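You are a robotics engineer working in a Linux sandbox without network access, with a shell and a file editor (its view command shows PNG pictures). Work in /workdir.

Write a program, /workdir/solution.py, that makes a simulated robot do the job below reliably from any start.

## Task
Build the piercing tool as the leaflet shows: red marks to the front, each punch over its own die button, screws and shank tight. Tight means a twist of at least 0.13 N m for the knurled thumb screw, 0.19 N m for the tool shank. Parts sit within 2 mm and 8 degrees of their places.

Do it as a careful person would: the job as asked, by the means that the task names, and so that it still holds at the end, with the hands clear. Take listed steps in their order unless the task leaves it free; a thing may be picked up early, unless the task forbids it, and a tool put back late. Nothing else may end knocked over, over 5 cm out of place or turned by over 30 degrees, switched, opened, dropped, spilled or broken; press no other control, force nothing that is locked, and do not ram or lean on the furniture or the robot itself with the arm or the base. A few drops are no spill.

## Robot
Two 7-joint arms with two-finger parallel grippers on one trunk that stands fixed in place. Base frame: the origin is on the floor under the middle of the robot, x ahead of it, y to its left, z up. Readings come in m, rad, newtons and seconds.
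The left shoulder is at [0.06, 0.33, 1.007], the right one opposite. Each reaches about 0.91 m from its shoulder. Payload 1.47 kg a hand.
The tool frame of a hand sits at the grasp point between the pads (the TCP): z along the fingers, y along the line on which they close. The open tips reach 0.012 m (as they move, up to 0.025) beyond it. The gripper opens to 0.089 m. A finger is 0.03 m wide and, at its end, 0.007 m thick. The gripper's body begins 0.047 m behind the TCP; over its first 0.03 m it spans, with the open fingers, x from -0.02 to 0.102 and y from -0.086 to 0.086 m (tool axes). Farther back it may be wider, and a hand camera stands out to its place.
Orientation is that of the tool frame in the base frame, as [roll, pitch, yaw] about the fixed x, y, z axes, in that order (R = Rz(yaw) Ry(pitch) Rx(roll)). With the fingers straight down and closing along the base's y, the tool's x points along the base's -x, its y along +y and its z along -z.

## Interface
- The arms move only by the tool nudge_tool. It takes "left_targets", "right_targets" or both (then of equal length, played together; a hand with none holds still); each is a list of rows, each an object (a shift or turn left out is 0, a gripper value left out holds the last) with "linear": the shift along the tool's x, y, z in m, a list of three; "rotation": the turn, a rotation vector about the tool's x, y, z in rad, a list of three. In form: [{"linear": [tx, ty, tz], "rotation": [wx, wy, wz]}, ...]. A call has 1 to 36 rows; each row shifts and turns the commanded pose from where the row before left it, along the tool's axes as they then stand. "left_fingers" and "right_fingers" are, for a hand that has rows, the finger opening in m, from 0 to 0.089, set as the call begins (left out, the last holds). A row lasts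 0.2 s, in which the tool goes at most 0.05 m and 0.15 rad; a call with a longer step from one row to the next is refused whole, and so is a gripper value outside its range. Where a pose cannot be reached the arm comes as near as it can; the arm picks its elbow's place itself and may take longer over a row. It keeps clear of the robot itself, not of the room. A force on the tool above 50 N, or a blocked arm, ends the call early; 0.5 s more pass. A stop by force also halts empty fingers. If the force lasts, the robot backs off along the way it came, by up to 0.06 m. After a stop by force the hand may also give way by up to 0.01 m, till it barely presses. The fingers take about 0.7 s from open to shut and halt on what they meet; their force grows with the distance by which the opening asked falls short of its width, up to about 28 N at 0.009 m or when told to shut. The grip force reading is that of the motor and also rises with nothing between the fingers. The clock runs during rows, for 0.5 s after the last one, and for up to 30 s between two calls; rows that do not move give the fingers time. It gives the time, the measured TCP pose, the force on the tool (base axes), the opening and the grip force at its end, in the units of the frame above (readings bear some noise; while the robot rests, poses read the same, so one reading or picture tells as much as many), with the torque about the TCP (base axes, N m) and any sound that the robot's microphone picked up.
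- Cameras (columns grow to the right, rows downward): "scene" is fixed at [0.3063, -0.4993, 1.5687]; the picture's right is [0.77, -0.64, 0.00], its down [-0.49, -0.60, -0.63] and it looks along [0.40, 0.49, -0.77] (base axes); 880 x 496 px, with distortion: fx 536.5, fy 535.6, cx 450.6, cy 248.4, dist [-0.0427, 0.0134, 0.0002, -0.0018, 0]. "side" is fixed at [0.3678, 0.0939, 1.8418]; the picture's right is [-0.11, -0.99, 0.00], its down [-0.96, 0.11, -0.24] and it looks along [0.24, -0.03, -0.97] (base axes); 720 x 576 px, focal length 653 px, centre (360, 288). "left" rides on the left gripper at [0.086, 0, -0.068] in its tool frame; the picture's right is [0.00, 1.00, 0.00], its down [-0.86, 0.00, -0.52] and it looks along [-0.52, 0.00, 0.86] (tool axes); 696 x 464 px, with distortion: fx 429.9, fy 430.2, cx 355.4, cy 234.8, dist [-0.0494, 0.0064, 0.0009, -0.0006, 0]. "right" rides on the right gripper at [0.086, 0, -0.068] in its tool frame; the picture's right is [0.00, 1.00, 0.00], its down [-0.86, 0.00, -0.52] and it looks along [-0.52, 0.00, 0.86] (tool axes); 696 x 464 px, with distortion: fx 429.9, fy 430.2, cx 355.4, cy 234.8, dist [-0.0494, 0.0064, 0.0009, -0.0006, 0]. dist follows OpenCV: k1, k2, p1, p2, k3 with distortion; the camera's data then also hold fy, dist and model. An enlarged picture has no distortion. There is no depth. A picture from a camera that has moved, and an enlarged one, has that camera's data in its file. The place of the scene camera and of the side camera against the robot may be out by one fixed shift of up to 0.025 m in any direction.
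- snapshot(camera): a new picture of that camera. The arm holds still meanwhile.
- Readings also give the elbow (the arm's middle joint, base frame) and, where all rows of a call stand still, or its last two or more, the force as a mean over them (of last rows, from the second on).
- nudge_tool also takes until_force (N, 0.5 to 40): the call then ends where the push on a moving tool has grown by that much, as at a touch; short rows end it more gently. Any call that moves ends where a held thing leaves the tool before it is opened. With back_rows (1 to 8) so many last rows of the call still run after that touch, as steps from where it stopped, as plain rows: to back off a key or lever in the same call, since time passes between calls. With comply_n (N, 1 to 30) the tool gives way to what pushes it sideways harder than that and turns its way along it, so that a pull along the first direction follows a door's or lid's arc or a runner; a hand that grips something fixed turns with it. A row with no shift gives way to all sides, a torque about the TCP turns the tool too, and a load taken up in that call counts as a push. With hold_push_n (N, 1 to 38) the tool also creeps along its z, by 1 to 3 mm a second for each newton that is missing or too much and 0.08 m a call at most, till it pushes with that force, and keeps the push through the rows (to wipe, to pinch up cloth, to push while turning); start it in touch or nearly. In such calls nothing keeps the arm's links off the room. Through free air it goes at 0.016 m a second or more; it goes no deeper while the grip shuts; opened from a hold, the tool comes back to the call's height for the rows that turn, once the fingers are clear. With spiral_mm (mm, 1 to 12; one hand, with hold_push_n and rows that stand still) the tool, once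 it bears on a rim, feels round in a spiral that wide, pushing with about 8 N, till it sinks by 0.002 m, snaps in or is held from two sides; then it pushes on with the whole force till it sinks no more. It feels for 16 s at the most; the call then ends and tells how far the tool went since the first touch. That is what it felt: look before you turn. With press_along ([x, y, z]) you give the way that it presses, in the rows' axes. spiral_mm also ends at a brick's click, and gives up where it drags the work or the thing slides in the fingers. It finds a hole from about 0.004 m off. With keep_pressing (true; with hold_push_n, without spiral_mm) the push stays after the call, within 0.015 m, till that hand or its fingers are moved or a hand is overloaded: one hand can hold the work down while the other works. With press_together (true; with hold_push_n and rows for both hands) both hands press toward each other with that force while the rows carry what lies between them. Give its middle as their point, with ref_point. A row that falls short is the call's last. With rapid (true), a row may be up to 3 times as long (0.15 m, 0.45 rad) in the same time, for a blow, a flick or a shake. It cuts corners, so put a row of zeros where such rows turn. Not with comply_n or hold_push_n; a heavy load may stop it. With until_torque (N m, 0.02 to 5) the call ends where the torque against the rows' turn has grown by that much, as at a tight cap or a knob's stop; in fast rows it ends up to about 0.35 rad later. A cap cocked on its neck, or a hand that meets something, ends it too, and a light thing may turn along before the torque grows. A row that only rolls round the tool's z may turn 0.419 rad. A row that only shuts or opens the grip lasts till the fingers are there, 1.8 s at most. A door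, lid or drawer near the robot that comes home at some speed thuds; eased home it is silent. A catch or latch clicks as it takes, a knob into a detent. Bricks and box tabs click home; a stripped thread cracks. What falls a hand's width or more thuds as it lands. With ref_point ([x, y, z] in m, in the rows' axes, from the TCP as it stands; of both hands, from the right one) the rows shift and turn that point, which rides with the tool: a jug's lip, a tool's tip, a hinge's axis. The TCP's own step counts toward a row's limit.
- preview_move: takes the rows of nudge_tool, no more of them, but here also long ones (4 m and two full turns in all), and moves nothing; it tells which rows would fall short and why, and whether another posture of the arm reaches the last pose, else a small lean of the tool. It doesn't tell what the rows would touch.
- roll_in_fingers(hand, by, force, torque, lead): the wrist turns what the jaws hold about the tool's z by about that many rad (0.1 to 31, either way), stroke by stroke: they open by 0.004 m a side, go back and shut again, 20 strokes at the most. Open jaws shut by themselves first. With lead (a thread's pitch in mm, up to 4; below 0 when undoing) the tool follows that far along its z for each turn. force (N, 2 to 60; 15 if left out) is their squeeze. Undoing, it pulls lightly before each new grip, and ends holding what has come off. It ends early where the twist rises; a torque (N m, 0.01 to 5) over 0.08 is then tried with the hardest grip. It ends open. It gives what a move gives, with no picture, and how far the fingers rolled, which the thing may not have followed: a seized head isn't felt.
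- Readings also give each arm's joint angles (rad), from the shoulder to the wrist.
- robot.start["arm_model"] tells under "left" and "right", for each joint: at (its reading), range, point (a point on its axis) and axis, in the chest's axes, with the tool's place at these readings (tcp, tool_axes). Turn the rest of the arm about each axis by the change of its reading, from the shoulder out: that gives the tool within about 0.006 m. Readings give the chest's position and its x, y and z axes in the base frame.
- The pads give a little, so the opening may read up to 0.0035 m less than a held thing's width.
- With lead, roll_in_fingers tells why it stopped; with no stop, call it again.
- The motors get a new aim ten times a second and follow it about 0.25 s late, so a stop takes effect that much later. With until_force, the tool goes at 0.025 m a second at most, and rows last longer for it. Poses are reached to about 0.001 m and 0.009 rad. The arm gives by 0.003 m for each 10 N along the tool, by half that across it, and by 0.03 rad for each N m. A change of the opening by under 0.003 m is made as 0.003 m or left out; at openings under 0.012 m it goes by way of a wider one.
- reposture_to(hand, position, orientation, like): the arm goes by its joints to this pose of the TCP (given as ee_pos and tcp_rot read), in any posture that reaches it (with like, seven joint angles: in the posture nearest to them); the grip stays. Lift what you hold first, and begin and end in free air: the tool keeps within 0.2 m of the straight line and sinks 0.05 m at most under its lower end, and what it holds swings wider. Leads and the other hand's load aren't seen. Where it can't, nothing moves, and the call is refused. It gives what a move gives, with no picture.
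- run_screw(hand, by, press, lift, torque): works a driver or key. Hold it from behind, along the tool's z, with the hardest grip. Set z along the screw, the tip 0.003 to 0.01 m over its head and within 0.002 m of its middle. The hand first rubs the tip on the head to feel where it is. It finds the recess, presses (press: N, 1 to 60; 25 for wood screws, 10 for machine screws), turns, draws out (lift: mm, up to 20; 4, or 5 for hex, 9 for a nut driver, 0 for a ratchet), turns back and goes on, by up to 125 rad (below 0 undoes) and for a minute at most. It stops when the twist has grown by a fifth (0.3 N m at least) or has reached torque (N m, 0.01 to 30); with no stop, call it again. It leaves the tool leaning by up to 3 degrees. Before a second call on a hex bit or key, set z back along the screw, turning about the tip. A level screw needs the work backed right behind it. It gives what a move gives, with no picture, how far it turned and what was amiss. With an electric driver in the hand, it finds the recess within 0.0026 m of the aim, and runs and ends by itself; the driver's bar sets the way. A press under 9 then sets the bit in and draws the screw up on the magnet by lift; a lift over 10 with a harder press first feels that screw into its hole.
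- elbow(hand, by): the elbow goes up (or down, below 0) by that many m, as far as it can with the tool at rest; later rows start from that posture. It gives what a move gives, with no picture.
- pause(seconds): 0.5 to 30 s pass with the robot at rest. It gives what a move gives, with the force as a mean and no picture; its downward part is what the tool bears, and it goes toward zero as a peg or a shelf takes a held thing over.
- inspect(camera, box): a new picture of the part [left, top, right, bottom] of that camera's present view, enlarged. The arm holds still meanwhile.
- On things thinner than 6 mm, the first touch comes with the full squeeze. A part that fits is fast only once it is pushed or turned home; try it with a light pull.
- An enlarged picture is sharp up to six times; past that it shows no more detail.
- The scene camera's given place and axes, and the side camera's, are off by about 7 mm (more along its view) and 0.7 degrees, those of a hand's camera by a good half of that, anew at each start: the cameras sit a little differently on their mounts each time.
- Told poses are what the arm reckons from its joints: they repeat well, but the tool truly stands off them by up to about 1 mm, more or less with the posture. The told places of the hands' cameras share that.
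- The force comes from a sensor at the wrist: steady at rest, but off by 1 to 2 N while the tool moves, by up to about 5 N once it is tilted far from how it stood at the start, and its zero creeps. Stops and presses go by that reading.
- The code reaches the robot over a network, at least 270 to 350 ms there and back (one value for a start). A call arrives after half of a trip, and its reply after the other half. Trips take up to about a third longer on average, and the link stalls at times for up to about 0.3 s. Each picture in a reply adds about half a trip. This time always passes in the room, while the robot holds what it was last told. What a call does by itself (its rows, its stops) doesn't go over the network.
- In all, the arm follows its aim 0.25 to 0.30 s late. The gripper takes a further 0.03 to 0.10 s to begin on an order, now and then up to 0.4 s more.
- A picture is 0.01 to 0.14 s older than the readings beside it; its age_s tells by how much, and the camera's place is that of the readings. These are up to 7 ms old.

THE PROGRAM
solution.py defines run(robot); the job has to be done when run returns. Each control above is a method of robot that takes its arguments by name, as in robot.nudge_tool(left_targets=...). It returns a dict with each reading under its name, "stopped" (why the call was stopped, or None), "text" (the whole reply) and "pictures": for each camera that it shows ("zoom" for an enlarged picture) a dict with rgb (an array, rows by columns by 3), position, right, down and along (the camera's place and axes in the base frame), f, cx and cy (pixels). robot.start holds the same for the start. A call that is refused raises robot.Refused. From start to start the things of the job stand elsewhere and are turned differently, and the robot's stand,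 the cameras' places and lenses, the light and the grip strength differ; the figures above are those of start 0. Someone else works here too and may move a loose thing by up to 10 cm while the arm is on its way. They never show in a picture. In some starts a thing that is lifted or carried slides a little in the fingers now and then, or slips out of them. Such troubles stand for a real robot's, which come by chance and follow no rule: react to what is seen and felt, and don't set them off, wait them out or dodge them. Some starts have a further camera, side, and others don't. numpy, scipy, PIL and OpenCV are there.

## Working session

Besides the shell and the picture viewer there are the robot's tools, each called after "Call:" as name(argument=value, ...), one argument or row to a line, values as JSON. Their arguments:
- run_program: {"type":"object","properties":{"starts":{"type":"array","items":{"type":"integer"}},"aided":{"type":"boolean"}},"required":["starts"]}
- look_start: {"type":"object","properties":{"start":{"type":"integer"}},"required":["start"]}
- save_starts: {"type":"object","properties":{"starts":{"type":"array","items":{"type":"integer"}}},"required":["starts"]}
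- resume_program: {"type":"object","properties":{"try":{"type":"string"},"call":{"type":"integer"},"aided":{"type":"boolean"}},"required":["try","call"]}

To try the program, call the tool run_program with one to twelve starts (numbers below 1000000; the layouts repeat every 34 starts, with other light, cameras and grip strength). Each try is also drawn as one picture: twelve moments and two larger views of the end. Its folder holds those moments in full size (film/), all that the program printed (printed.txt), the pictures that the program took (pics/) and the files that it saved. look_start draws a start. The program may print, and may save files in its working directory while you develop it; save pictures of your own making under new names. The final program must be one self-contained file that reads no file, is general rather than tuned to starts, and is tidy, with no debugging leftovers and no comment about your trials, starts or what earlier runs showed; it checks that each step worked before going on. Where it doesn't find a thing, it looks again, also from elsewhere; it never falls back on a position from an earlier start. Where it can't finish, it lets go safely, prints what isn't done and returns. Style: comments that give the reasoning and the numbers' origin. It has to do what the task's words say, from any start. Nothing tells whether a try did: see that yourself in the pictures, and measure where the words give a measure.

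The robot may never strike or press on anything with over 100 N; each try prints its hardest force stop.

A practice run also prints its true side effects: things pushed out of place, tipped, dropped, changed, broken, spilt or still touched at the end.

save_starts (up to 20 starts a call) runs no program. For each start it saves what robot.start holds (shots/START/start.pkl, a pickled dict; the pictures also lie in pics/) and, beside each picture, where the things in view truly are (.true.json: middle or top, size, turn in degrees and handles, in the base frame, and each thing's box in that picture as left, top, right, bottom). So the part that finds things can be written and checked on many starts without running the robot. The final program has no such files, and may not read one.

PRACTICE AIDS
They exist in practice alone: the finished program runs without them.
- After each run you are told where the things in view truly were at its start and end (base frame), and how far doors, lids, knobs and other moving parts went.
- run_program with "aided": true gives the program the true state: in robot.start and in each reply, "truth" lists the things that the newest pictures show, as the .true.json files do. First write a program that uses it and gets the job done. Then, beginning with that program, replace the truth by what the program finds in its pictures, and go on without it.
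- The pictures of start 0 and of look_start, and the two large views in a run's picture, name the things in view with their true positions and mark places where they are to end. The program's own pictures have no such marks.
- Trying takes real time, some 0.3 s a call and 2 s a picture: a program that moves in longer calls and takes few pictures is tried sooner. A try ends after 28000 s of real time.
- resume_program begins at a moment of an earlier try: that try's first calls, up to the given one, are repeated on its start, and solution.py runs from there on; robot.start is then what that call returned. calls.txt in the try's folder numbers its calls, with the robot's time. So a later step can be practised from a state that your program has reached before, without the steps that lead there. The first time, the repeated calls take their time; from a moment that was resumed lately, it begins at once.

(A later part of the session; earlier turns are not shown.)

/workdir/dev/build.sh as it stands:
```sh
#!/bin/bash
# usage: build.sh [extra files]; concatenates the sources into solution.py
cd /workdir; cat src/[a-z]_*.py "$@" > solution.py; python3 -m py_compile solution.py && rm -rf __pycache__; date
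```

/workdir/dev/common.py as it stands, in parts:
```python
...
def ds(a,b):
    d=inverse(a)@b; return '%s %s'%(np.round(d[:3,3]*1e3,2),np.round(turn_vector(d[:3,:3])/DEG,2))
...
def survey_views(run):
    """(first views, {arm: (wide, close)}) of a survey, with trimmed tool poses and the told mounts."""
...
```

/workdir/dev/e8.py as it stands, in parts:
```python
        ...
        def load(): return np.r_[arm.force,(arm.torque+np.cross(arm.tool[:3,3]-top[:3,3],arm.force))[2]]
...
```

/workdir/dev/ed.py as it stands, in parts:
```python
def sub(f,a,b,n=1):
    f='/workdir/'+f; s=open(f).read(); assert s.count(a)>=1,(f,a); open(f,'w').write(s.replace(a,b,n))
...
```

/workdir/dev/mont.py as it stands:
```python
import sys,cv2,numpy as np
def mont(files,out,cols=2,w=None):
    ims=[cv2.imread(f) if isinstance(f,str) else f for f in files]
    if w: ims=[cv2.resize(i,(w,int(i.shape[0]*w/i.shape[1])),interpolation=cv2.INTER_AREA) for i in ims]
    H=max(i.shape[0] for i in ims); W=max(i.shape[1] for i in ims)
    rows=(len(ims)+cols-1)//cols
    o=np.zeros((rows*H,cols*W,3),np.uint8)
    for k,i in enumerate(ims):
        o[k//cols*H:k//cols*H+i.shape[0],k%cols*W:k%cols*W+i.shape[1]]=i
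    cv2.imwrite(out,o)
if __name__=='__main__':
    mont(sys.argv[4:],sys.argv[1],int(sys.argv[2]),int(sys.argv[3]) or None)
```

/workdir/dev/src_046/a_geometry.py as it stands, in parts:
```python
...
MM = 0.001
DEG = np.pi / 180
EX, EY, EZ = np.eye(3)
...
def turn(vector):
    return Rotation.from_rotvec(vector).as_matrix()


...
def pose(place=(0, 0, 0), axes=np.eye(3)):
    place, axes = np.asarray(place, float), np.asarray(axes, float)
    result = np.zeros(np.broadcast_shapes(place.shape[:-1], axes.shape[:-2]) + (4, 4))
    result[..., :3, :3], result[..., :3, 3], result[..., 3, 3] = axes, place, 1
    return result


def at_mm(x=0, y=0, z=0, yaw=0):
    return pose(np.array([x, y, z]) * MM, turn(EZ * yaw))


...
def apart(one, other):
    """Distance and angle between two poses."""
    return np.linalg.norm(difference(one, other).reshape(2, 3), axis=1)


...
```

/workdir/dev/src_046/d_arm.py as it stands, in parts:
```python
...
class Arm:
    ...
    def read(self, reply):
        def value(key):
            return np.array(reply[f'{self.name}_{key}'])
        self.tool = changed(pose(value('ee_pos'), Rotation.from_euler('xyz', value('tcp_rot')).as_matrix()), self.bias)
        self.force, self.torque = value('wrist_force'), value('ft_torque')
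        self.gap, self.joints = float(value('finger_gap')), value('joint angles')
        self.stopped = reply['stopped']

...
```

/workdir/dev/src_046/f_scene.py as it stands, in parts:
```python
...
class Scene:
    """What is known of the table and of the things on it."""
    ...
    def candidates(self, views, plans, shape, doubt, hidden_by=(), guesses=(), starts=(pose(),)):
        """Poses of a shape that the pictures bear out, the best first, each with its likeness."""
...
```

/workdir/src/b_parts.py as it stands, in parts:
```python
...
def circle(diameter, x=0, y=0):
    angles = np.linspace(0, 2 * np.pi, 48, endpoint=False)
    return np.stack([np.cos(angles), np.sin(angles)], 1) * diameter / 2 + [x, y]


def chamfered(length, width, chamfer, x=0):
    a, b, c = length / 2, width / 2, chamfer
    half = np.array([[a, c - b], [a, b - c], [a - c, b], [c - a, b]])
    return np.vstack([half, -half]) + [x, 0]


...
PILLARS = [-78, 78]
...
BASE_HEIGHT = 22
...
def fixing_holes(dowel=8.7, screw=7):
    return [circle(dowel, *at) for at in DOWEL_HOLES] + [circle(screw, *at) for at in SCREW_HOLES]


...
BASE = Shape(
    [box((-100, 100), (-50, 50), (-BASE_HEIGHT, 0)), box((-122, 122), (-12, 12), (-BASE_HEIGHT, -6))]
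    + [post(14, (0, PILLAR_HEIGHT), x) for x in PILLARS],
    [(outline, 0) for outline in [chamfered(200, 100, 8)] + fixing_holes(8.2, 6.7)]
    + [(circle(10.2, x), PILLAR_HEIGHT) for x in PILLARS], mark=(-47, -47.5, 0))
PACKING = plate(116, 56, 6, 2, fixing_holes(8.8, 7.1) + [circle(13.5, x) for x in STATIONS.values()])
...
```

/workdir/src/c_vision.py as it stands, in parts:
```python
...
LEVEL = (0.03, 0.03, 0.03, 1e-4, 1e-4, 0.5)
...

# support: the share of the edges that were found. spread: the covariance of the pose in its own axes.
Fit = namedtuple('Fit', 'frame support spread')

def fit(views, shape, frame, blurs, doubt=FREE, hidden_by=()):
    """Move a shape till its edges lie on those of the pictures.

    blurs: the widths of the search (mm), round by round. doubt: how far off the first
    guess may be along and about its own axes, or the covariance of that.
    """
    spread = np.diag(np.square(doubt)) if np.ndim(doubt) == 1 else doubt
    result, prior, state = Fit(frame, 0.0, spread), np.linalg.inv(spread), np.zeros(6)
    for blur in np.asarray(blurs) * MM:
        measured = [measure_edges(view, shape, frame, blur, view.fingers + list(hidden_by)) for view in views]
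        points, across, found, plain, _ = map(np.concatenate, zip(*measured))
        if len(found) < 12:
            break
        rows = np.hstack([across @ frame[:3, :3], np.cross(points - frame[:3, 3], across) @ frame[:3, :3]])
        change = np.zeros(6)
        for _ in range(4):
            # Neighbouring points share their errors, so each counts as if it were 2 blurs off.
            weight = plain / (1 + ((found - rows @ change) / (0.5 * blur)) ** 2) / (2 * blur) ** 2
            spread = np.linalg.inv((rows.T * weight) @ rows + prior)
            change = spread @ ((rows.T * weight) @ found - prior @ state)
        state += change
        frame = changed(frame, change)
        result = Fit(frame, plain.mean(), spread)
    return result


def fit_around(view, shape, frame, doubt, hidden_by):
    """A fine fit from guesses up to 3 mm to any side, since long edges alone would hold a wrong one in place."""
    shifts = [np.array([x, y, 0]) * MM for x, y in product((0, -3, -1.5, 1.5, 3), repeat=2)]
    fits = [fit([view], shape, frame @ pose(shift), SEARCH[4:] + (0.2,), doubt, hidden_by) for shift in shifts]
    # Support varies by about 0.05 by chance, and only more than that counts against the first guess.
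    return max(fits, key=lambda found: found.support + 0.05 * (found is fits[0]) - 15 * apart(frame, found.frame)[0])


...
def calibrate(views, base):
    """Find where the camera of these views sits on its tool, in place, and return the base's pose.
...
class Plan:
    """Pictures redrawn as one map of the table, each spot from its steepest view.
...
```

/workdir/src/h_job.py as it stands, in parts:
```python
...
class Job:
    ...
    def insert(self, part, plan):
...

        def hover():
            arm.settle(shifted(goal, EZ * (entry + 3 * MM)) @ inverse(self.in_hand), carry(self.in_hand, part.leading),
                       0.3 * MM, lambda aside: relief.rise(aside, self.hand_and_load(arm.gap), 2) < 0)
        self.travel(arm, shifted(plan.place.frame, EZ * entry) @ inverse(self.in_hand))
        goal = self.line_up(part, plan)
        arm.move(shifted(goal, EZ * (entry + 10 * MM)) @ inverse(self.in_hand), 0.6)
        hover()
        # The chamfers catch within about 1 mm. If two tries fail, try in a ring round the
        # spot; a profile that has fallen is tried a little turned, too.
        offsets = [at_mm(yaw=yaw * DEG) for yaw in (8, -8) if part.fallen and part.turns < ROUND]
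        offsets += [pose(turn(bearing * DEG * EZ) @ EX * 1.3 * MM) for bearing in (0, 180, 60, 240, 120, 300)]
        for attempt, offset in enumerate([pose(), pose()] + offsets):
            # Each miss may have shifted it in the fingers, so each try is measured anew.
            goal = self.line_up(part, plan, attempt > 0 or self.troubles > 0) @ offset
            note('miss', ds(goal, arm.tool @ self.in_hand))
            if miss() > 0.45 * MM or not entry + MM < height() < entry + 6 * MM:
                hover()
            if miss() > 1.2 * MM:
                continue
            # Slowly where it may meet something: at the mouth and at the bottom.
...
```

```bash
cd /workdir && cp -r src dev/src_048 && cat > /tmp/e.py <<'E'
exec(open('/workdir/dev/ed.py').read())
sub('src/b_parts.py',"""    [(outline, 0) for outline in [chamfered(200, 100, 8)] + fixing_holes(8.2, 6.7)]
""","""    [(outline, 0) for outline in [chamfered(200, 100, 8)] + fixing_holes(8.2, 6.7) + [circle(14, x) for x in PILLARS]]
""")
sub('src/c_vision.py',"""# support: the share of the edges that were found. spread: the covariance of the pose in its own axes.
Fit = namedtuple('Fit', 'frame support spread')""","""# support: the share of the edge points that were found. surplus: how many more were found than missed.
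# spread: the covariance of the pose in its own axes.
Fit = namedtuple('Fit', 'frame support surplus spread')""")
sub('src/c_vision.py',"Fit(frame, 0.0, spread)","Fit(frame, 0.0, 0.0, spread)")
sub('src/c_vision.py',"Fit(frame, plain.mean(), spread)","Fit(frame, plain.mean(), (2 * plain - 1).sum(), spread)")
sub('src/c_vision.py',"""    # Support varies by about 0.05 by chance, and only more than that counts against the first guess.
    return max(fits, key=lambda found: found.support + 0.05 * (found is fits[0]) - 15 * apart(frame, found.frame)[0])""","""    # Points are counted, as their share also grows where a wrong shift hides the telling ones.
    # The count varies by about 6 by chance, and only more than that speaks against the first guess.
    return max(fits, key=lambda found: found.surplus + 6 * (found is fits[0]) - apart(frame, found.frame)[0] / MM)""")
sub('src/h_job.py',"""        # The chamfers catch within about 1 mm. If two tries fail, try in a ring round the
        # spot; a profile that has fallen is tried a little turned, too.""","""        # The chamfers catch within about 1 mm. If two tries fail, try in a ring round the spot,
        # every other time in a wider one; a profile that has fallen is tried a little turned, too.""")
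sub('src/h_job.py',"""        offsets += [pose(turn(bearing * DEG * EZ) @ EX * 1.3 * MM) for bearing in (0, 180, 60, 240, 120, 300)]
""","""        radius, step = (2.5, 30) if self.troubles % 2 else (1.3, 60)
        offsets += [at_mm(yaw=yaw * DEG) @ at_mm(side * radius, yaw=-yaw * DEG)
                    for yaw in range(0, 180, step) for side in (1, -1)]
""")
E
python3 /tmp/e.py; grep -n "Fit(" src/*.py; grep -n "def at_mm" -A4 src/a_geometry.py; cat src/d_arm.py
```

```text
src/c_vision.py:103:    result, prior, state = Fit(frame, 0.0, 0.0, spread), np.linalg.inv(spread), np.zeros(6)
src/c_vision.py:118:        result = Fit(frame, plain.mean(), (2 * plain - 1).sum(), spread)
39:def at_mm(x=0, y=0, z=0, yaw=0):
40-    return pose(np.array([x, y, z]) * MM, turn(EZ * yaw))
41-
42-
43-def inverse(frame):


# ---------------------------------------------------------------- the arms
# From robot.start["arm_model"]: stretched, the wrist is 0.649 m from the shoulder;
# it sits 0.247 m behind the TCP and 0.076 m beside the tool's axis.
STRETCH, WRIST_BACK, WRIST_ASIDE = 0.649, 0.2468, 0.076
# The elbow joint reads 0.40 rad when the arm is straight.
STRETCHED_ELBOW = 0.5
# A fence stands along the table's left edge, this far left of the base. Elbow and wrist
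# bulge 0.1 m from their joints.
FENCE, BULGE = 0.52, 0.11
# Balls (x, y, z, radius) round the wrist's knuckle, the camera, and the open fingers and their links.
OUTLINE = np.array([(0, 0, -240, 70), (86, 0, -85, 35), (0, 60, -60, 40), (0, -60, -60, 40),
                    (0, 45, 10, 25), (0, -45, 10, 25)]) * MM
# A row at full pace, within the limits of 0.05 m and 0.15 rad even on a slope.
STEP, SWING = 36 * MM, 0.13
# The arm makes a small step as 1 mm or 0.009 rad or not at all, so it ends up to two
# thirds of that off its aim.
DEAD_BAND = np.repeat([0.65 * MM, 0.006], 3)


def eased(rows):
    """Shares of a way, row by row; a gentle start and end keep what is held from sliding."""
    speeds = np.ones(int(np.ceil(rows - 1e-6)))
    if rows > 1:
        speeds = np.r_[0.35, 0.7, speeds[2:], 0.7, 0.35]
    return np.cumsum(speeds) / max(speeds.sum(), 1)


def split_spin(axes):
    """Tool axes as a turn about the vertical and the lean that is left over."""
    way = np.cross(-EZ, axes[:, 2])
    lean = unit(way) * np.arctan2(np.linalg.norm(way), -axes[2, 2])
    spin = yaw_of(turn(-lean) @ axes)
    return spin, turn(-spin * EZ) @ lean


class Arm:
    """One arm with its gripper and hand camera."""

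    def __init__(self, robot, name):
        self.robot, self.name = robot, name
        start = robot.start
        model, chest = start['arm_model'][name], pose(start['chest position'], np.transpose(start['chest axes']))
        self.pivots, self.pivot_axes = carry(chest, model['point']), model['axis'] @ chest[:3, :3].T
        self.model_tool = chest @ pose(model['tcp'], np.transpose(model['tool_axes']))
        self.model_joints, self.ranges = np.array(model['at']), np.transpose(model['range'])
        self.shoulder = self.pivots[0]
        self.side = np.sign(self.shoulder[1])
        # bias: from the readings to the poses that come with pictures. load: the width of what is held.
        self.bias, self.load = np.zeros(6), None
        self.read(start)
        self.aim, self.parked = self.tool, False
        # How far off their known poses this arm has last seen things, by name: the arms disagree by about 1 mm.
        self.offsets = {}
        # The poses at which it has set out to take the present part.
        self.tried = []
        self.park = pose([0.42, self.shoulder[1], 1.04], leaning(0., 15 * DEG))
        # The y of the fence; till the base is found, it may be right beside the robot.
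        self.fence = abs(self.shoulder[1]) + BULGE + 20 * MM
        picture = start['pictures'][name]
        self.size = np.array(picture['rgb'].shape[1::-1])
        self.told_mount = inverse(self.tool) @ self.told_camera(picture)
        self.mount, self.lacks = self.told_mount.copy(), []
        self.wide_view = View(picture, self.tool, self.mount, self.gap)

    def read(self, reply):
        def value(key):
            return np.array(reply[f'{self.name}_{key}'])
        self.tool = changed(pose(value('ee_pos'), Rotation.from_euler('xyz', value('tcp_rot')).as_matrix()), self.bias)
        self.force, self.torque = value('wrist_force'), value('ft_torque')
        self.gap, self.joints = float(value('finger_gap')), value('joint angles')
        self.stopped = reply['stopped']

    # ---- looking

    @staticmethod
    def told_camera(picture):
        axes = np.stack([picture['right'], picture['down'], picture['along']], 1)
        return pose(picture['position'], Rotation.from_matrix(axes).as_matrix())

    def look(self, points=None, margin=8 * MM):
        """A picture, enlarged to these points if any are given."""
        frame = None
        if points is not None:
            self.wide_view.tool = self.tool
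            pixels = self.wide_view.project(points)
            near = np.linalg.norm(points - self.wide_view.camera[:3, 3], axis=1).min()
            half = np.ptp(pixels, axis=0) / 2 + margin / near * self.wide_view.focal
            share = max((2 * half / self.size).max(), 1 / 6)
            if share < 0.9:
                half = share * self.size / 2
                middle = np.clip((pixels.min(0) + pixels.max(0)) / 2, half, self.size - half)
                frame = [int(v) for v in np.r_[middle - half, middle + half]]
        reply = self.robot.inspect(camera=self.name, box=frame) if frame else self.robot.snapshot(camera=self.name)
        picture = reply['pictures']['zoom' if frame else self.name]
        # The camera's told place is steadier than the reading of the tool, and newer.
        tool = self.told_camera(picture) @ inverse(self.told_mount)
        self.lacks.append(difference(tool, self.tool) - self.bias)
        self.bias += 0.5 * np.clip(difference(self.tool, tool), -DEAD_BAND, DEAD_BAND)
        self.tool = tool
        return View(picture, tool, self.mount, self.gap)

    def trim(self, views):
        """Make the tool poses that come with pictures agree with the readings, in these views too."""
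        lack = np.median(self.lacks, axis=0)
        self.told_mount, self.bias = inverse(changed(pose(), lack)) @ self.told_mount, np.zeros(6)
        for view in views:
            view.tool = changed(view.tool, lack)

    def viewpoint(self, target, distance, swing=0.0, lean=31 * DEG):
        """The tool pose that aims the camera at target; with a lean of 31 degrees it looks straight down."""
        axes = leaning(self.bearing(target) + swing, lean)
        return pose(target - axes @ (self.mount[:3, 3] + distance * self.mount[:3, 2]), axes)

    # ---- reach

    def bearing(self, place):
        way = np.asarray(place) - self.shoulder
        return np.arctan2(way[..., 1], way[..., 0])

    def wrist(self, tools):
        """About where the wrist is at these tool poses: beside the tool's axis, on the shoulder's side."""
        z = tools[..., :3, 2]
        knuckle = tools[..., :3, 3] - WRIST_BACK * z
        return knuckle + WRIST_ASIDE * unit(np.cross(z, np.cross(self.shoulder - knuckle, z)))

    def spare_reach(self, tools):
        """How much farther the wrist could go than these tool poses need."""
        return STRETCH - np.linalg.norm(self.wrist(tools) - self.shoulder, axis=-1)

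    def fence_room(self, tools):
        """How far the wrist and the hand keep from the fence at these tool poses."""
        hand = tools[..., 1, :3] @ OUTLINE[:, :3].T + tools[..., 1, 3:] + OUTLINE[:, 3]
        return self.fence - np.maximum(hand.max(-1), self.wrist(tools)[..., 1] + BULGE)

    def twist(self, tools):
        """About what the last joint reads at these poses; it ends at 175 degrees."""
        z = tools[..., :3, 2]
        way = tools[..., :3, 3] - WRIST_BACK * z - self.shoulder
        return np.arctan2(-(way * tools[..., :3, 1]).sum(-1), (way * tools[..., :3, 0]).sum(-1))

    def kinematics(self, joints):
        """The tool's pose at these joint angles, how it moves with each of them, and the joints' places."""
        turns = turn(self.pivot_axes * (joints - self.model_joints)[:, None])
        links = pose(self.pivots - (turns @ self.pivots[..., None])[..., 0], turns)
        for number in range(1, 7):
            links[number] = links[number - 1] @ links[number]
        tool = links[6] @ self.model_tool
        axes = (links[:, :3, :3] @ self.pivot_axes[..., None])[..., 0]
        pivots = (links[:, :3, :3] @ self.pivots[..., None])[..., 0] + links[:, :3, 3]
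        return tool, np.hstack([np.cross(axes, tool[:3, 3] - pivots), axes]).T, pivots

    def rehearse(self, poses):
        """The joint angles after these poses and the worst lag behind them; None if they will not do.

        The arm follows a path with the least motion of its joints, and so does this.
        """
        joints, lag = self.joints, 0
        leftmost = max(self.fence - BULGE, self.kinematics(joints)[2][3:5, 1].max() + 5 * MM)
        for goal in list(poses) + [poses[-1]] * 2:
            for share in (0.3, 0.5, 1, 1):
                tool, jacobian, pivots = self.kinematics(joints)
                miss = np.r_[goal[:3, 3] - tool[:3, 3], turn_vector(goal[:3, :3] @ tool[:3, :3].T)]
                joints = joints + share * jacobian.T @ np.linalg.solve(jacobian @ jacobian.T + 1e-3 * np.eye(6), miss)
            lag = max(lag, np.abs(miss).max())
            if lag > 0.05 or joints[3] < STRETCHED_ELBOW or pivots[3:5, 1].max() > leftmost or np.any(
                    (joints < self.ranges[0] + 0.05) | (joints > self.ranges[1] - 0.05)):
                return None
        return (joints, lag) if np.abs(miss).max() < 2 * MM else None

    # ---- moving

    def between(self, start, goal, sway=0.0, retreat=0.0):
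        """The way to goal as a function of its share, and the rows that it takes at full pace.

        The tool turns the way round that keeps off the last joint's end. Midway it is
        tipped sideways by sway and drawn toward the shoulder by retreat.
        """
        (spin0, lean0), (spin1, lean1) = split_spin(start[:3, :3]), split_spin(goal[:3, :3])
        bearing0, bearing1 = self.bearing(start[:3, 3]), self.bearing(goal[:3, 3])
        spin = wrap(spin1 - bearing1) - wrap(spin0 - bearing0) + bearing1 - bearing0
        way, outward = goal[:3, 3] - start[:3, 3], turn(EZ * (bearing0 + bearing1) / 2)[:, 0]

        def poses(shares):
            shares, bulge = shares[:, None], np.sin(np.pi * shares)[:, None]
            axes = turn((spin0 + shares * spin) * EZ) @ turn(lean0 + shares * (lean1 - lean0))
            return pose(start[:3, 3] + shares * way - retreat * bulge * outward,
                        turn(sway * bulge * outward) @ axes @ leaning(0., 0.))
        tenths = poses(np.linspace(0, 1, 11))
        steps = inverse(tenths[:-1]) @ tenths[1:]
        return poses, 10 * max(np.linalg.norm(steps[:, :3, 3], axis=1).max() / STEP,
                               np.linalg.norm(turn_vector(steps[:, :3, :3]), axis=1).max() / SWING)

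    def path(self, start, goal, pace=1.0):
        poses, rows = self.between(start, goal)
        return list(poses(eased(rows / pace)))

    def path_over(self, goal, relief, points, *detour):
        """Up, across and down to goal, no higher than these points of the tool need to clear the relief."""
        poses, rows = self.between(self.aim, goal, *detour)
        shares = np.r_[0, eased(rows)]
        close = np.interp(np.arange(3 * len(shares) - 2) / 3, np.arange(len(shares)), shares)
        checked, path = poses(close), poses(shares)
        least = checked[:, 2, 3] + relief.rise(checked, points, 12) + 12 * MM
        heights = np.maximum(path[:, 2, 3], ndimage.maximum_filter1d(least, 5, mode='nearest')[::3])
        # No dips, and no slope that a row cannot take.
        heights = np.minimum(np.maximum.accumulate(heights), np.maximum.accumulate(heights[::-1])[::-1])
        count = np.arange(len(heights))
        path[:, 2, 3] = (heights - 0.8 * STEP * np.abs(count - count[:, None])).max(1)
        return self.path(self.aim, path[0]) + list(path[1:]) + self.path(path[-1], goal)

    def route(self, goal, relief, points, sink=0.0):
        """A path over the relief that leaves the arm in a plain posture, fit to sink that far; or None.

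        At a lean of about 45 degrees the hand is in line with the forearm. Passing close
        by that spins the wrist, which then lags or ends up flipped, at a cost in reach;
        a sway on the way keeps clear of it or picks the side to pass on.
        """
        best, least = None, np.inf
        for retreat, sway in product((0, 0.06, 0.14), np.array([0, -8, 8, -16, 16, -24, 24, -34, 34]) * DEG):
            if least < 0.6 + 20 * retreat:
                break
            path = self.path_over(goal, relief, points, sway, retreat) + [goal]
            joints, lag = self.rehearse(path + self.path(goal, shifted(goal, -EZ * sink))) or (np.zeros(7), np.inf)
            flipped = max(-joints[5], 0) * abs(joints[4])
            cost = 0.2 * (joints[2] ** 2 + joints[4] ** 2) + flipped + 150 * lag + abs(sway)
            if cost < least:
                best, least = path, cost
        return best

    def follow(self, poses, fingers=None, **options):
        """Run through these poses. Returns why the move ended early, if it did."""
        if fingers is not None:
            options[self.name + '_fingers'] = float(np.clip(fingers, 0, OPEN))
        for first in range(0, len(poses), 36):
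            rows = []
            for goal in poses[first:first + 36]:
                step = inverse(self.aim) @ goal
                rows.append({'linear': step[:3, 3].tolist(),
                             'rotation': turn_vector(step[:3, :3]).tolist()})
                self.aim = goal
            self.read(self.robot.nudge_tool(**{self.name + '_targets': rows}, **options))
            # Rows are relative, so the aim is only a belief, which each reading improves.
            lack = 0.6 * difference(self.tool, self.aim) * (not self.stopped)
            self.aim = changed(self.tool, np.clip(lack, -DEAD_BAND, DEAD_BAND))
            if self.load and self.gap < self.load - 4 * MM:
                self.load = None
                raise Trouble('it slipped out of the fingers')
            if self.stopped:
                break
        return self.stopped

    def move(self, goal, pace=1.0, **options):
        """Go straight to goal; a last row that stands still lets the arm catch up."""
        return self.follow(self.path(self.aim, goal, pace) + [goal], **options)

    def lift(self, height, **options):
        return self.move(shifted(self.aim, EZ * height), **options)

    def settle(self, goal, points, within, is_free):
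        """Bring these points of the tool over their places at goal, more closely than the dead band.

        Where in the band a longer move ends is a matter of chance, so the tool steps
        aside, where it is free to, and comes back till the readings are right.
        """
        self.move(goal)
        for attempt in range(12):
            miss = np.abs(carry(self.tool, points) - carry(goal, points))
            if np.hypot(*miss[:, :2].T).max() < within * (1 + attempt / 6) and miss[:, 2].mean() < 1.5 * MM:
                break
            aside = shifted(goal, turn(2.4 * attempt * EZ) @ [7 * MM, 0, 5 * MM])
            self.follow([aside if is_free(aside) else goal, goal, goal])

    def set_fingers(self, gap):
        return self.follow([self.aim], fingers=gap)

    def straighten(self):
        """Go to the parking pose by the joints, into the plain posture with the elbow up."""
        self.read(self.robot.reposture_to(
            hand=self.name, position=self.park[:3, 3].tolist(),
            orientation=Rotation.from_matrix(self.park[:3, :3]).as_euler('xyz').tolist(),
            like=[-0.15, -0.6, 0, 2.4, 0, 1, 0]))
        self.aim, self.parked = self.park, True

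    def tidy(self):
        """Undo the sideways drift of the elbow, which every move adds to."""
        if self.parked and np.abs(self.joints[[0, 2, 4]]).max() > 0.6:
            self.straighten()
        elif abs(self.joints[2]) > 0.4 and self.joints[1] > 0.3:
            self.read(self.robot.elbow(hand=self.name, by=0.3))
```

```bash
cd /workdir && grep -l survey_views dev/*.py; cat dev/e5.py; cat dev/dryall.sh; cat dev/brief.sh; cat dev/$(grep -l survey_views dev/m*.py | tail -1 | xargs basename)
```

```text
dev/common.py
dev/m34.py
dev/m35.py
dev/m36.py
dev/m37.py
dev/m45.py
@guarded
def run(job):
    if job.scene.base.frame is None:
        job.survey()
        for th in job.scene.things.values():
            if th.name not in TRAY_PLACES: note(th.name,fs(th.frame))
        for a in job.arms: note(a.name,ds(a.told_mount,a.mount))
    for part in job.scene.parts:
        if part.done: continue
        snapshot_state(job)
        if not job.fit_part(part): break
    snapshot_state(job); job.stand_clear(); print('undone',[p.name for p in job.scene.parts if not p.done][:2])
#!/bin/bash
# usage: dryall.sh [options]; dry runs on all seen layouts, two at a time
cd /workdir; export OMP_NUM_THREADS=1 OPENBLAS_NUM_THREADS=1
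python3 dev/dry.py 0 2 4 6 8 10 12 14 16 "$@" > /tmp/dryA.txt 2>&1 &
python3 dev/dry.py 1 3 5 7 9 11 13 15 "$@" > /tmp/dryB.txt 2>&1; wait
cat /tmp/dryA.txt /tmp/dryB.txt | grep -v "^[a-z ]*: " | uniq
#!/bin/bash
# usage: brief.sh [RUN] [from] [to]
cd /workdir; R=${1:-$(ls -d runs/* | tail -1)}
awk -v a=${2:-0} -v b=${3:-99999} '$1>=a&&$1<=b' $R/log.txt | grep -v "^[0-9]* \(suspect\|sure\|wide\|guide\|seen\|down\|shut\|held\|miss\|placed\|pressed\|stroke [0-9]\)" | cut -c1-170
exec(open('/workdir/dev/common.py').read())
L=pickle.load(open('/workdir/dev/layouts.pkl','rb'))
for run in sys.argv[1:]:
    n=int(run.split('start')[1]); first,S=survey_views(run); st=pickle.load(open(sorted(glob.glob(run+'/state_*.pkl'))[0],'rb'))
    views=[]
    for a in st['arms']:
        for v in S[a['name']][0]: v.mount=a['mount']; views.append(v)
    plan=Plan(views,0.745); feet=matches([plan],LEAFLET,np.arange(-130,-50,1.5),5)
    print(n,fs(L[n%34]['leaflet']),[(np.round(f[:2,3]*1e3).astype(int).tolist(),round(yaw_of(f)/DEG)) for f in feet])
```

```bash
cd /workdir && cat dev/m37.py; cat src/f_scene.py
```

```text
exec(open('/workdir/dev/common.py').read())
run=sys.argv[1]
n=sorted(glob.glob(run+'/state_*.pkl'))[-1][-8:-4]; job=load_job(run,int(n)); sc=job.scene
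T=pickle.load(open(glob.glob(run+'/truth_*.pkl')[0],'rb'))
V=loadviews(run); ns=sorted(V)[-6:]; views=[V[k] for k in ns]
first,S=survey_views(run)
for a in job.arms:
    for v in S[a.name][0]: v.mount=a.mount
sc.before=S['right'][0]+S['left'][0]
sel=[int(x) for x in sys.argv[2].split(',')]
for part in sc.parts:
    if part.is_plate or part.name.startswith('right') or (len(sys.argv)>3 and not any(k in part.name for k in sys.argv[3:])): continue
    t=time.time(); tr=T.get(part.name.replace('left ',''))
    print(part.name,tr and (tr['centre'],tr['yaw'],tr['tilt']))
    for i in sel:
        sus=sc.suspects(views[i],part); out=[]
        for s,f in sus:
            m=carry(f,part.shape.middle)
            if all(np.linalg.norm(m-o[1])>0.015 for o in out): out.append((s,m,f))
        print('   ',i,' | '.join('%.2f %s t%.0f%s'%(s,np.round(m*1e3).astype(int),tilt_of(f)/DEG,'*' if tr and np.linalg.norm(m-tr['centre'])<0.006 else '') for s,m,f in out[:4]),'%.0fs'%(time.time()-t))


# ---------------------------------------------------------------- the scene
# Where a part is to be put: as in Part, and with no guide for a bare spot.
Place = namedtuple('Place', 'frame guide entry drop')
Match = namedtuple('Match', 'score frame')
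# A plate may lean on a rail with a long side or with one end; its top is about 10 mm over its origin.
LEANS = [turned_about(pose(), EZ * 10 * MM, lean * DEG) for lean in (0 * EX, 22 * EX, -22 * EX, 11 * EY, -11 * EY)]
# The table's front edge is this far before the base's middle.
FRONT_EDGE = 0.225
# What lies against a wall may seem to be in it, by less than one of these shifts.
NUDGES = pose(3 * MM * np.array([EX, -EX, EY, -EY]))
# The doubt about what stands flat on the table.
ON_TABLE = (0.01, 0.01, 1e-5, 1e-5, 1e-5, 0.1)


class Scene:
    """What is known of the table and of the things on it."""

    def __init__(self):
        self.parts = leaflet_steps()
        fixtures = [Thing(*named) for named in (('base', BASE), ('tray', TRAY), ('rack', RACK),
                                                ('stand', STAND), ('leaflet', LEAFLET))]
        self.things = {thing.name: thing for thing in fixtures + self.parts}
        self.base = self.things['base']
        # Till the base has told the table's height, the usual one of a bench serves.
        self.table = 0.74

    def solids(self, *without):
        return [solid for thing in self.things.values() if thing not in without for solid in thing.solids]

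    def screens(self, *without):
        """What blocks the view: the solids, a little lower, so that parts flush with them still show."""
        return [Solid(solid.frame, solid.half - EZ * 1.5 * MM, solid.round) for solid in self.solids(*without)]

    def relief(self, *without):
        return Relief(self.solids(*without), self.table)

    def skyline(self, *without):
        """The relief to travel over, as if the tallest loose thing could be anywhere."""
        # That is a spring on the tray; before the survey, reckon with the pillars' height.
        known = self.things['tray'].frame is not None
        floor = TRAY_HEIGHT + 56 if known else BASE_HEIGHT + PILLAR_HEIGHT
        return Relief(self.solids(*without), self.table + floor * MM)

    def is_on_table(self, point):
        """Whether a point is over the table and before the leaflet."""
        ahead, left = point[:2] - self.base.frame[:2, 3]
        leaflet = self.things['leaflet']
        return ahead > -FRONT_EDGE and left < FENCE and all(
            solid.distance(point) > 15 * MM for solid in leaflet.solids)

    def seat_of(self, part):
        """Where a part belongs, going by the thing that it is lined up with."""
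        guide = self.things[part.guide]
        frame = guide.frame @ (part.seat if guide is self.base else inverse(guide.seat) @ part.seat)
        return Place(frame, guide, part.entry, part.drop)

    def tray_place(self, part):
        tray, place = self.things['tray'], TRAY_PLACES[part.name]
        return Place(tray.frame @ at_mm(*place), tray, -place[2] * MM, -place[2] * MM / 2)

    def places(self, part):
        """Its seat, and its place on the tray if it has one."""
        on_tray = not part.is_plate and self.things['tray'].frame is not None
        return [self.seat_of(part)] + ([self.tray_place(part)] if on_tray else [])

    def is_seated(self, part):
        """Whether a part's frame is at its seat, or down the thread from there, as nearly as pictures can tell."""
        step = difference(self.seat_of(part).frame, part.frame)
        return (np.hypot(*step[:2]) < 3 * MM and -part.thread - 3 * MM < step[2] < 3 * MM
                and tilt_of(part.frame) < 4 * DEG and abs(wrap(step[5], 2 * np.pi / part.turns)) < 15 * DEG)

    def settled(self, part, frame):
        """A small part's pose, with what a picture tells poorly taken from the hole or the ground that bears it."""
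        for place in self.places(part):
            x, y, z = carry(inverse(place.frame), carry(frame, part.shape.middle)) - part.shape.middle
            if np.hypot(x, y) < 3 * MM and z < place.entry - 3 * MM and tilt_of(frame) < 8 * DEG:
                return place.frame @ pose([x, y, max(z, -part.thread)])
        # Of two ends that are alike, the one toward the robot serves as the top.
        if part.reversible and frame[0, 2] > 0 and tilt_of(frame) > 30 * DEG:
            frame = turned_about(frame, carry(frame, part.shape.middle), np.pi * frame[:3, 1])
        rise = self.relief(part).rise(NUDGES @ frame, part.shape.skin, 0).min()
        return shifted(frame, EZ * rise * (abs(rise) < 2.5 * MM))

    def candidates(self, views, plans, shape, doubt, hidden_by=(), guesses=(), starts=(pose(),)):
        """Poses of a shape that the pictures bear out, the best first, each with its likeness."""
        yaws = np.arange(-180, 0 if shape.mark is None else 180, 4)
        guesses = [*guesses] + [frame for plan in plans for frame in matches([plan], shape, yaws, 3)]
        frames = [fit(views, shape, frame @ start, SEARCH, doubt, hidden_by).frame
                  for frame, start in product(guesses, starts)]
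        return sorted((Match(likeness(views, shape, frame, hidden_by), frame) for frame in frames),
                      key=lambda match: -match.score)

    def find_base(self, views):
        for lift in (0, -0.03, 0.03):
            plan = Plan(views, self.table + BASE_HEIGHT * MM + lift)
            score, frame = self.candidates(views, [plan], BASE, LEVEL)[0]
            if score > 0.5:
                self.base.frame = frame
                return True
        return False

    def find_plates(self, views, plates):
        """Give each plate the place that suits it best, and no place to two of them."""
        # Their tops are about 13 mm above the table, or 27 mm on the rails.
        plans = [Plan(views, self.table + height * MM) for height in (13, 27)]
        found = [(score, frame, plate) for plate in plates for score, frame in
                 self.candidates(views, plans, plate.shape, (0.01,) * 3 + (0.3, 0.15, 0.1), starts=LEANS)]
        for plate in plates:
            plate.frame = None
        for score, frame, plate in sorted(found, key=lambda match: -match[0]):
            taken = any(apart(frame, part.frame)[0] < 30 * MM for part in self.parts if part.frame is not None)
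            if plate.frame is None and score > 0.35 and not taken:
                plate.frame = frame

    def find_tray(self, views):
        """Find the tray, and with it the small parts that still wait on it."""
        tray = self.things['tray']
        plan = Plan(views, self.table + TRAY_HEIGHT * MM)
        score, frame = self.candidates(views, [plan], TRAY, ON_TABLE)[0]
        if score < 0.5:
            return

        def springs_show(way):
            tops = carry(way, np.array([np.add(place, (10, 0, 54)) * MM for name, place in TRAY_PLACES.items()
                                        if 'spring' in name]))
            return sum((hues(view.colours(tops))[:, WARM] * view.sees(tops)).sum() for view in views)
        # Its outline is the same both ways round; the yellow springs tell the rear.
        tray.frame = max((frame, frame @ at_mm(yaw=np.pi)),
                         key=springs_show if tray.frame is None else lambda way: -apart(way, tray.frame)[1])
        for part in self.parts:
            if part.on_tray:
                part.frame = self.tray_place(part).frame

    def find_fixtures(self, views):
        """Find the things that the hands only have to keep clear of."""
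        plates = [solid for part in self.parts for solid in part.solids]
        plan = Plan(views, self.table + 6 * MM)
        # Plates may hide most of the rack; the packing plate waits on its front end.
        packing = self.things['packing plate'].frame
        guesses = [] if packing is None else [on_floor(packing, self.table) @ at_mm(y=128)]
        self.things['rack'].frame = self.candidates(views, [plan], RACK, ON_TABLE, plates, guesses,
                                                    [at_mm(x) for x in (0, -5, 5)])[0].frame
        backing = self.things['backing plate'].frame
        if backing is not None:
            under = on_floor(backing, self.table)
            self.things['stand'].frame = fit(views, STAND, under, SEARCH, np.divide(ON_TABLE, 3), plates).frame
        feet = matches([plan], LEAFLET, np.arange(-130, -50, 1.5), 5)
        self.things['leaflet'].frame = next((foot for foot in feet if foot[0, 3] > self.base.frame[0, 3]), None)

    def expected(self, part):
        """Poses that a part may well have: where it was, in its seat or stuck on the way in, or on the tray."""
        frames = [shifted(place.frame, EZ * height) for place in self.places(part)
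                  for height in np.arange(-part.thread, place.entry + MM, 5 * MM)]
        return frames + [part.frame] * (part.frame is not None)

    def rate(self, views, part, guesses, blurs, leaning_=False):
        """Fit a part from each guess. Returns scores and poses, the best first.

        What floats, or is sunk in other things, scores less, unless the part is expected there.
        So does what is partly out of the pictures, or where the part was felt for in vain.
        """
        relief, hidden, expected = self.relief(part), self.screens(part), np.array(self.expected(part))
        doubt = (8 * MM,) * 3 + (0.2,) * 3 if part.is_plate or leaning_ else (5 * MM, 5 * MM, 1.5 * MM, 0.05, 0.05, 0.2)
        rated = []
        for guess in guesses:
            frame = fit(views, part.shape, guess, blurs, spread_about(guess, part.shape.middle, doubt), hidden).frame
            rises = relief.rise(NUDGES @ frame, part.shape.skin, 0)
            amiss = abs(rises).min()
            if leaning_:
                # It may be in a hole, which the relief does not have; with more freedom, more is asked of it.
                amiss = max(-rises.max(), 0) + 4.5 * MM
            elif tilt_of(frame) < 15 * DEG and np.linalg.norm(expected[:, :3, 3] - frame[:3, 3], axis=1).min() < 4 * MM:
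                amiss = 0
            score = likeness(views, part.shape, frame, hidden, lenience=0.5 if part.is_plate else 0.15)
            score *= min(1, 0.15 + np.mean([view.sees(carry(frame, part.shape.face)) for view in views]))
            ghosts = sum(np.linalg.norm(carry(frame, part.shape.middle) - spot) < 10 * MM for spot in part.ghosts)
            rated.append(Match(score - np.clip(50 * amiss - 0.15, 0, 0.35) - 0.12 * ghosts, frame))
        return sorted(rated, key=lambda match: -match.score)

    def suspects(self, view, part):
        """Where one wide picture suggests that a moved or fallen part may be, the likeliest first."""
        guesses, relief = [], self.relief(part)
        if part.is_plate:
            # On the table, on rails, on the base or across the pins.
            for height in (13, 27, 40, 60):
                found = matches([Plan([view], self.table + height * MM)], part.shape, np.arange(0, 360, 4), 3)
                guesses += [frame @ lean for frame, lean in product(found, LEANS)]
        else:
            for tilt in (part.lies, 0 if part.stands else 180):
                # Its plainest outline is that of its body or head: the sides if it lies, else the top.
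                posture, lying = part.posture(tilt), tilt == part.lies
                heights = carry(posture, part.shape.solids[0].surface(np.inf))[:, 2]
                level = heights.mean() if lying else heights.max()
                guesses += matches([Plan([view], level, relief, self.solids(part))], part.shape,
                                   np.arange(0, 360, 7.5 if lying else 90), 40, shifted(posture, -EZ * level))
        guesses = [frame for frame in guesses if self.is_on_table(carry(frame, part.shape.middle))]
        spots = []
        for score, frame in self.rate([view], part, guesses + self.expected(part), SEARCH):
            middle = carry(frame, part.shape.middle)
            if score > 0.25 and all(np.linalg.norm(middle - spot) > 25 * MM for spot in spots):
                spots.append(middle)
                yield frame

    def identify(self, views, part, suspect):
        """The score and the pose of a part at or near a suspect in close views, however it lies or stands."""
        middle = carry(suspect, part.shape.middle)
        guesses = [suspect] + [frame for frame in self.expected(part) if apart(frame, suspect)[0] < 20 * MM]
        if part.is_plate:
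            guesses += [suspect @ lean for lean in LEANS[1:]]
        else:
            ground = carry(suspect, part.shape.skin)[:, 2].min()
            plans = [Plan([view], ground + 8 * MM, None, self.screens(part), middle[:2]) for view in views]
            for tilt, roll in part.rests:
                yaws = np.arange(0, 360, 6) if tilt % 180 else np.arange(0, 360 / part.turns, 12)
                guesses += matches(plans, part.shape, yaws, 3, shifted(part.posture(tilt, roll), -EZ * 8 * MM))
        return self.rate(views, part, guesses, SEARCH[2:] if part.is_plate else REFINE)[0]

    def identify_leaning(self, views, part, suspect):
        """The same for a small part that leans on something or is jammed in a hole; this takes several views."""
        middle, guesses = carry(suspect, part.shape.middle), []
        for lift in (-8 * MM, 0, 8 * MM):
            plans = [Plan([view], middle[2] + lift, None, self.screens(part), middle[:2]) for view in views]
            for tilt in (15, 35, 55, 73, 107, 125, 145, 165)[:4 if part.reversible else 8]:
                posture = pose(axes=turn(tilt * DEG * EY)) @ pose(-part.shape.middle)
                guesses += matches(plans, part.shape, np.arange(0, 360, 10), 2, posture)
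        guesses = [frame @ at_mm(yaw=roll * DEG) for _, frame in self.rate(views, part, guesses, SEARCH[4:], True)[:3]
                   for roll in np.arange(0, 360 / part.turns, 30)]
        return self.rate(views, part, guesses, REFINE, True)[0]
```

```bash
cd /workdir && cat > dev/m82.py <<'E'
exec(open('/workdir/dev/common.py').read())
for run in sys.argv[1:]:
    first,S=survey_views(run); st=pickle.load(open(sorted(glob.glob(run+'/state_*.pkl'))[0],'rb')); sc=Scene()
    plan=Plan(first[-1:], sc.table + BASE_HEIGHT * MM); c=sc.candidates(first[-1:],[plan],BASE,LEVEL); o=[]
    for a in st['arms']:
        wide,close=S[a['name']]; b=calibrate(close+wide[-1:],st['things']['base']['frame'])
        o.append(ds(a['mount'],close[0].mount))
    print(run[5:],'%.2f %.2f'%(c[0].score,max([m.score for m in c if apart(m.frame,c[0].frame)[0]>0.01]+[0])),*o)
E
OMP_NUM_THREADS=1 python3 dev/m82.py runs/048_start0 runs/048_start2 runs/046_start9 runs/041_start3 2>&1 | tail; dev/dryall.sh | cut -c1-150 | tail -20
```

```text
048_start0 0.72 0.16 [ 0.04 -0.   -0.01] [ 0.   -0.02  0.  ] [ 0.06 -0.02 -0.01] [-0.01 -0.02  0.01]
048_start2 0.78 0.19 [-0.  0. -0.] [0. 0. 0.] [ 0.06  0.03 -0.03] [ 0.02 -0.02  0.02]
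046_start9 0.69 0.13 [ 0.03 -0.01  0.  ] [-0.01 -0.01  0.01] [-0.01  0.04  0.01] [ 0.02 -0.01 -0.02]
041_start3 0.69 0.15 [ 0.02 -0.    0.  ] [-0.   -0.01  0.01] [ 0.11  0.04 -0.04] [ 0.02 -0.04  0.04]
7 done t 969 {'x': 2, 'reposture': 2, 'nudge': 366, 'elbow': 9} ymax [-0.11 -0.17] [] cpu 16
    packing plate  6.2 l az0 l20 at [25  0  4] w56 d6.0 spare 198 33 tw 93 71 to [711  30 761] y0
    stripper plate  10.1 l az180 l15 at [-4  0  7] w56 d0.0 spare 54 227 tw 5 68 to [586 340 757] y-150
9 done t 1039 {'x': 2, 'reposture': 3, 'nudge': 396, 'elbow': 16} ymax [-0.11 -0.16] [] cpu 25
    packing plate  15.0 l az180 l0 at [0 0 2] w56 d0.0 spare 121 203 tw -84 -44 to [566 200 739] y-60
    packing plate  6.8 r az180 l20 at [-28   0   7] w56 d3.0 spare 48 29 tw 19 -70 to [711 -20 761] y0
    die plate  15.1 l az180 l25 at [-11   0   8] w56 d0.0 spare 37 266 tw -93 -57 to [566 200 739] y-60
    stripper plate PUSH 15.6 l az95 l35 at [ 42  71 -13] w0 d0.0 spare 29 109 tw -11 -12 to [784 284 762] y-55
    stripper plate  9.5 l az180 l30 at [-8  0 11] w56 d0.0 spare 56 298 tw -44 -43 to [566 200 739] y-75
11 done t 1004 {'x': 2, 'reposture': 2, 'nudge': 375, 'elbow': 17} ymax [-0.13 -0.13] [] cpu 23
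    packing plate  9.9 l az0 l10 at [12  0  4] w56 d4.6 spare 164 22 tw 114 68 to [711  30 761] y0
    stripper plate PUSH 17.4 l az104 l56 at [-22  58  17] w0 d0.0 spare 49 103 tw -72 -77 to [769 382 765] y86
    punch holder  6.9 l az-100 l25 at [ 0  0 20] w10 d0.0 spare 43 185 tw -4 67 to [636 170 739] y120
13 done t 1018 {'x': 2, 'reposture': 3, 'nudge': 361, 'elbow': 15} ymax [-0.22 -0.2 ] [] cpu 15
    stripper plate  14.5 l az180 l40 at [-13   0  11] w56 d0.0 spare 13 142 tw -94 -109 to [596 420 757] y15
15 done t 991 {'x': 2, 'reposture': 3, 'nudge': 374, 'elbow': 16} ymax [-0.14 -0.16] [] cpu 17
    packing plate  15.1 l az180 l0 at [0 0 2] w56 d0.0 spare 243 203 tw -90 -44 to [566 200 739] y-60
    packing plate  6.7 r az180 l20 at [-28   0   7] w56 d3.0 spare 48 29 tw 19 -70 to [711 -20 761] y0
    die plate PUSH 16.0 l az-66 l35 at [ 82 -31   5] w0 d0.0 spare 57 49 tw -7 -16 to [779 169 739] y113
    die plate  10.3 l az0 l25 at [31  0 10] w56 d2.0 spare 48 20 tw -43 69 to [711 -20 767] y0
```

```bash
cd /workdir && grep -hE "^[0-9]+ (done|FAIL|fail|Not|undone)" /tmp/dryA.txt /tmp/dryB.txt | awk '{printf "%s:%s ",$1,$2}'; echo; dev/build.sh dev/h.py dev/e5.py
```

```text
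0:done 2:done 4:done 6:done 8:done 10:done 12:done 14:done 16:done 1:done 3:done 5:done 7:done 9:done 11:done 13:done 15:done 
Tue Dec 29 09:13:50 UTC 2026
```

Call:
run_program(
  starts=[0,8],
  aided=true,
)

```text
start 0: the program ran to its end; ended at 1989 s after 918 calls; force stops 0; side effects: none; picture: runs/049_start0/film.png
truly, at the start (base frame, m): packing plate middle [0.603, 0.369, 0.761], turned -93.0 degrees; die plate middle [0.828, 0.133, 0.746], turned -85.0 degrees; stripper plate middle [0.745, 0.269, 0.755], turned 31.0 degrees; punch holder middle [0.749, 0.463, 0.767], turned 134.0 degrees; backing plate middle [0.555, 0.122, 0.762], turned -84.0 degrees; round die button middle [0.597, -0.129, 0.77], turned -102.0 degrees; round punch middle [0.655, -0.142, 0.772], turned -102.0 degrees; square die button middle [0.587, -0.178, 0.77], turned -102.0 degrees; square punch middle [0.645, -0.191, 0.772], turned -102.0 degrees; oblong die button middle [0.576, -0.227, 0.77], turned -102.0 degrees; oblong punch middle [0.634, -0.24, 0.772], turned -102.0 degrees; triangular die button middle [0.566, -0.276, 0.77], turned -102.0 degrees; triangular punch middle [0.624, -0.288, 0.772], turned -102.0 degrees; dowel pin middle [0.709, -0.153, 0.769], turned -102.0 degrees; die spring middle [0.767, -0.166, 0.792], turned -102.0 degrees; dowel pin middle [0.698, -0.202, 0.769], turned -102.0 degrees
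truly, at the end (base frame, m): packing plate middle [0.711, 0.03, 0.765], turned -90.0 degrees; die plate middle [0.712, 0.03, 0.774], turned -90.0 degrees; stripper plate middle [0.712, 0.029, 0.787], turned -90.0 degrees; punch holder middle [0.711, 0.03, 0.835], turned -90.0 degrees; backing plate middle [0.711, 0.03, 0.842], turned -90.0 degrees; round die button middle [0.712, 0.073, 0.774], turned -89.0 degrees; round punch middle [0.712, 0.073, 0.812], turned -147.0 degrees; square die button middle [0.712, 0.05, 0.774], turned -90.0 degrees; square punch middle [0.711, 0.05, 0.812], turned -90.0 degrees; oblong die button middle [0.712, 0.01, 0.774], turned -92.0 degrees; oblong punch middle [0.711, 0.01, 0.812], turned -91.0 degrees; triangular die button middle [0.712, -0.013, 0.774], turned -90.0 degrees; triangular punch middle [0.711, -0.013, 0.812], turned -90.0 degrees; dowel pin middle [0.692, 0.061, 0.774], turned -92.0 degrees; die spring middle [0.711, 0.109, 0.79], turned -90.0 degrees; dowel pin middle [0.731, -0.019, 0.774], turned -90.0 degrees
right thumb screw: it slipped out of the fingers
undone []

start 8: the program ran to its end; ended at 1881 s after 819 calls; force stops 0; side effects: none; picture: runs/049_start8/film.png
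truly, at the start (base frame, m): packing plate middle [0.553, 0.427, 0.761], turned -98.0 degrees; die plate middle [0.638, 0.414, 0.764], turned -98.0 degrees; stripper plate middle [0.891, 0.412, 0.746], turned 90.0 degrees; punch holder middle [0.74, 0.471, 0.771], turned 75.0 degrees; backing plate middle [0.561, 0.101, 0.762], turned -82.0 degrees; round die button middle [0.596, -0.134, 0.77], turned -84.0 degrees; round punch middle [0.655, -0.128, 0.772], turned -84.0 degrees; square die button middle [0.602, -0.184, 0.77], turned -84.0 degrees; square punch middle [0.66, -0.178, 0.772], turned -84.0 degrees; oblong die button middle [0.607, -0.234, 0.77], turned -84.0 degrees; oblong punch middle [0.666, -0.228, 0.772], turned -84.0 degrees; triangular die button middle [0.612, -0.284, 0.77], turned -84.0 degrees; triangular punch middle [0.671, -0.277, 0.772], turned -84.0 degrees; dowel pin middle [0.71, -0.122, 0.769], turned -84.0 degrees; die spring middle [0.769, -0.116, 0.792], turned -84.0 degrees; dowel pin middle [0.715, -0.172, 0.769], turned -84.0 degrees
truly, at the end (base frame, m): packing plate middle [0.711, 0.13, 0.765], turned -90.0 degrees; die plate middle [0.712, 0.13, 0.774], turned -90.0 degrees; stripper plate middle [0.712, 0.13, 0.787], turned -90.0 degrees; punch holder middle [0.711, 0.13, 0.835], turned -90.0 degrees; backing plate middle [0.711, 0.13, 0.842], turned -90.0 degrees; round die button middle [0.713, 0.173, 0.774], turned -89.0 degrees; round punch middle [0.712, 0.173, 0.812], turned -147.0 degrees; square die button middle [0.712, 0.15, 0.774], turned -91.0 degrees; square punch middle [0.711, 0.15, 0.812], turned -90.0 degrees; oblong die button middle [0.712, 0.11, 0.774], turned -90.0 degrees; oblong punch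 middle [0.711, 0.11, 0.812], turned -86.0 degrees; triangular die button middle [0.713, 0.087, 0.774], turned -89.0 degrees; triangular punch middle [0.711, 0.087, 0.812], turned -90.0 degrees; dowel pin middle [0.693, 0.161, 0.774], turned -89.0 degrees; die spring middle [0.712, 0.208, 0.79], turned -90.0 degrees; dowel pin middle [0.73, 0.081, 0.774], turned -88.0 degrees
tool shank: it is not where it was
undone []
```

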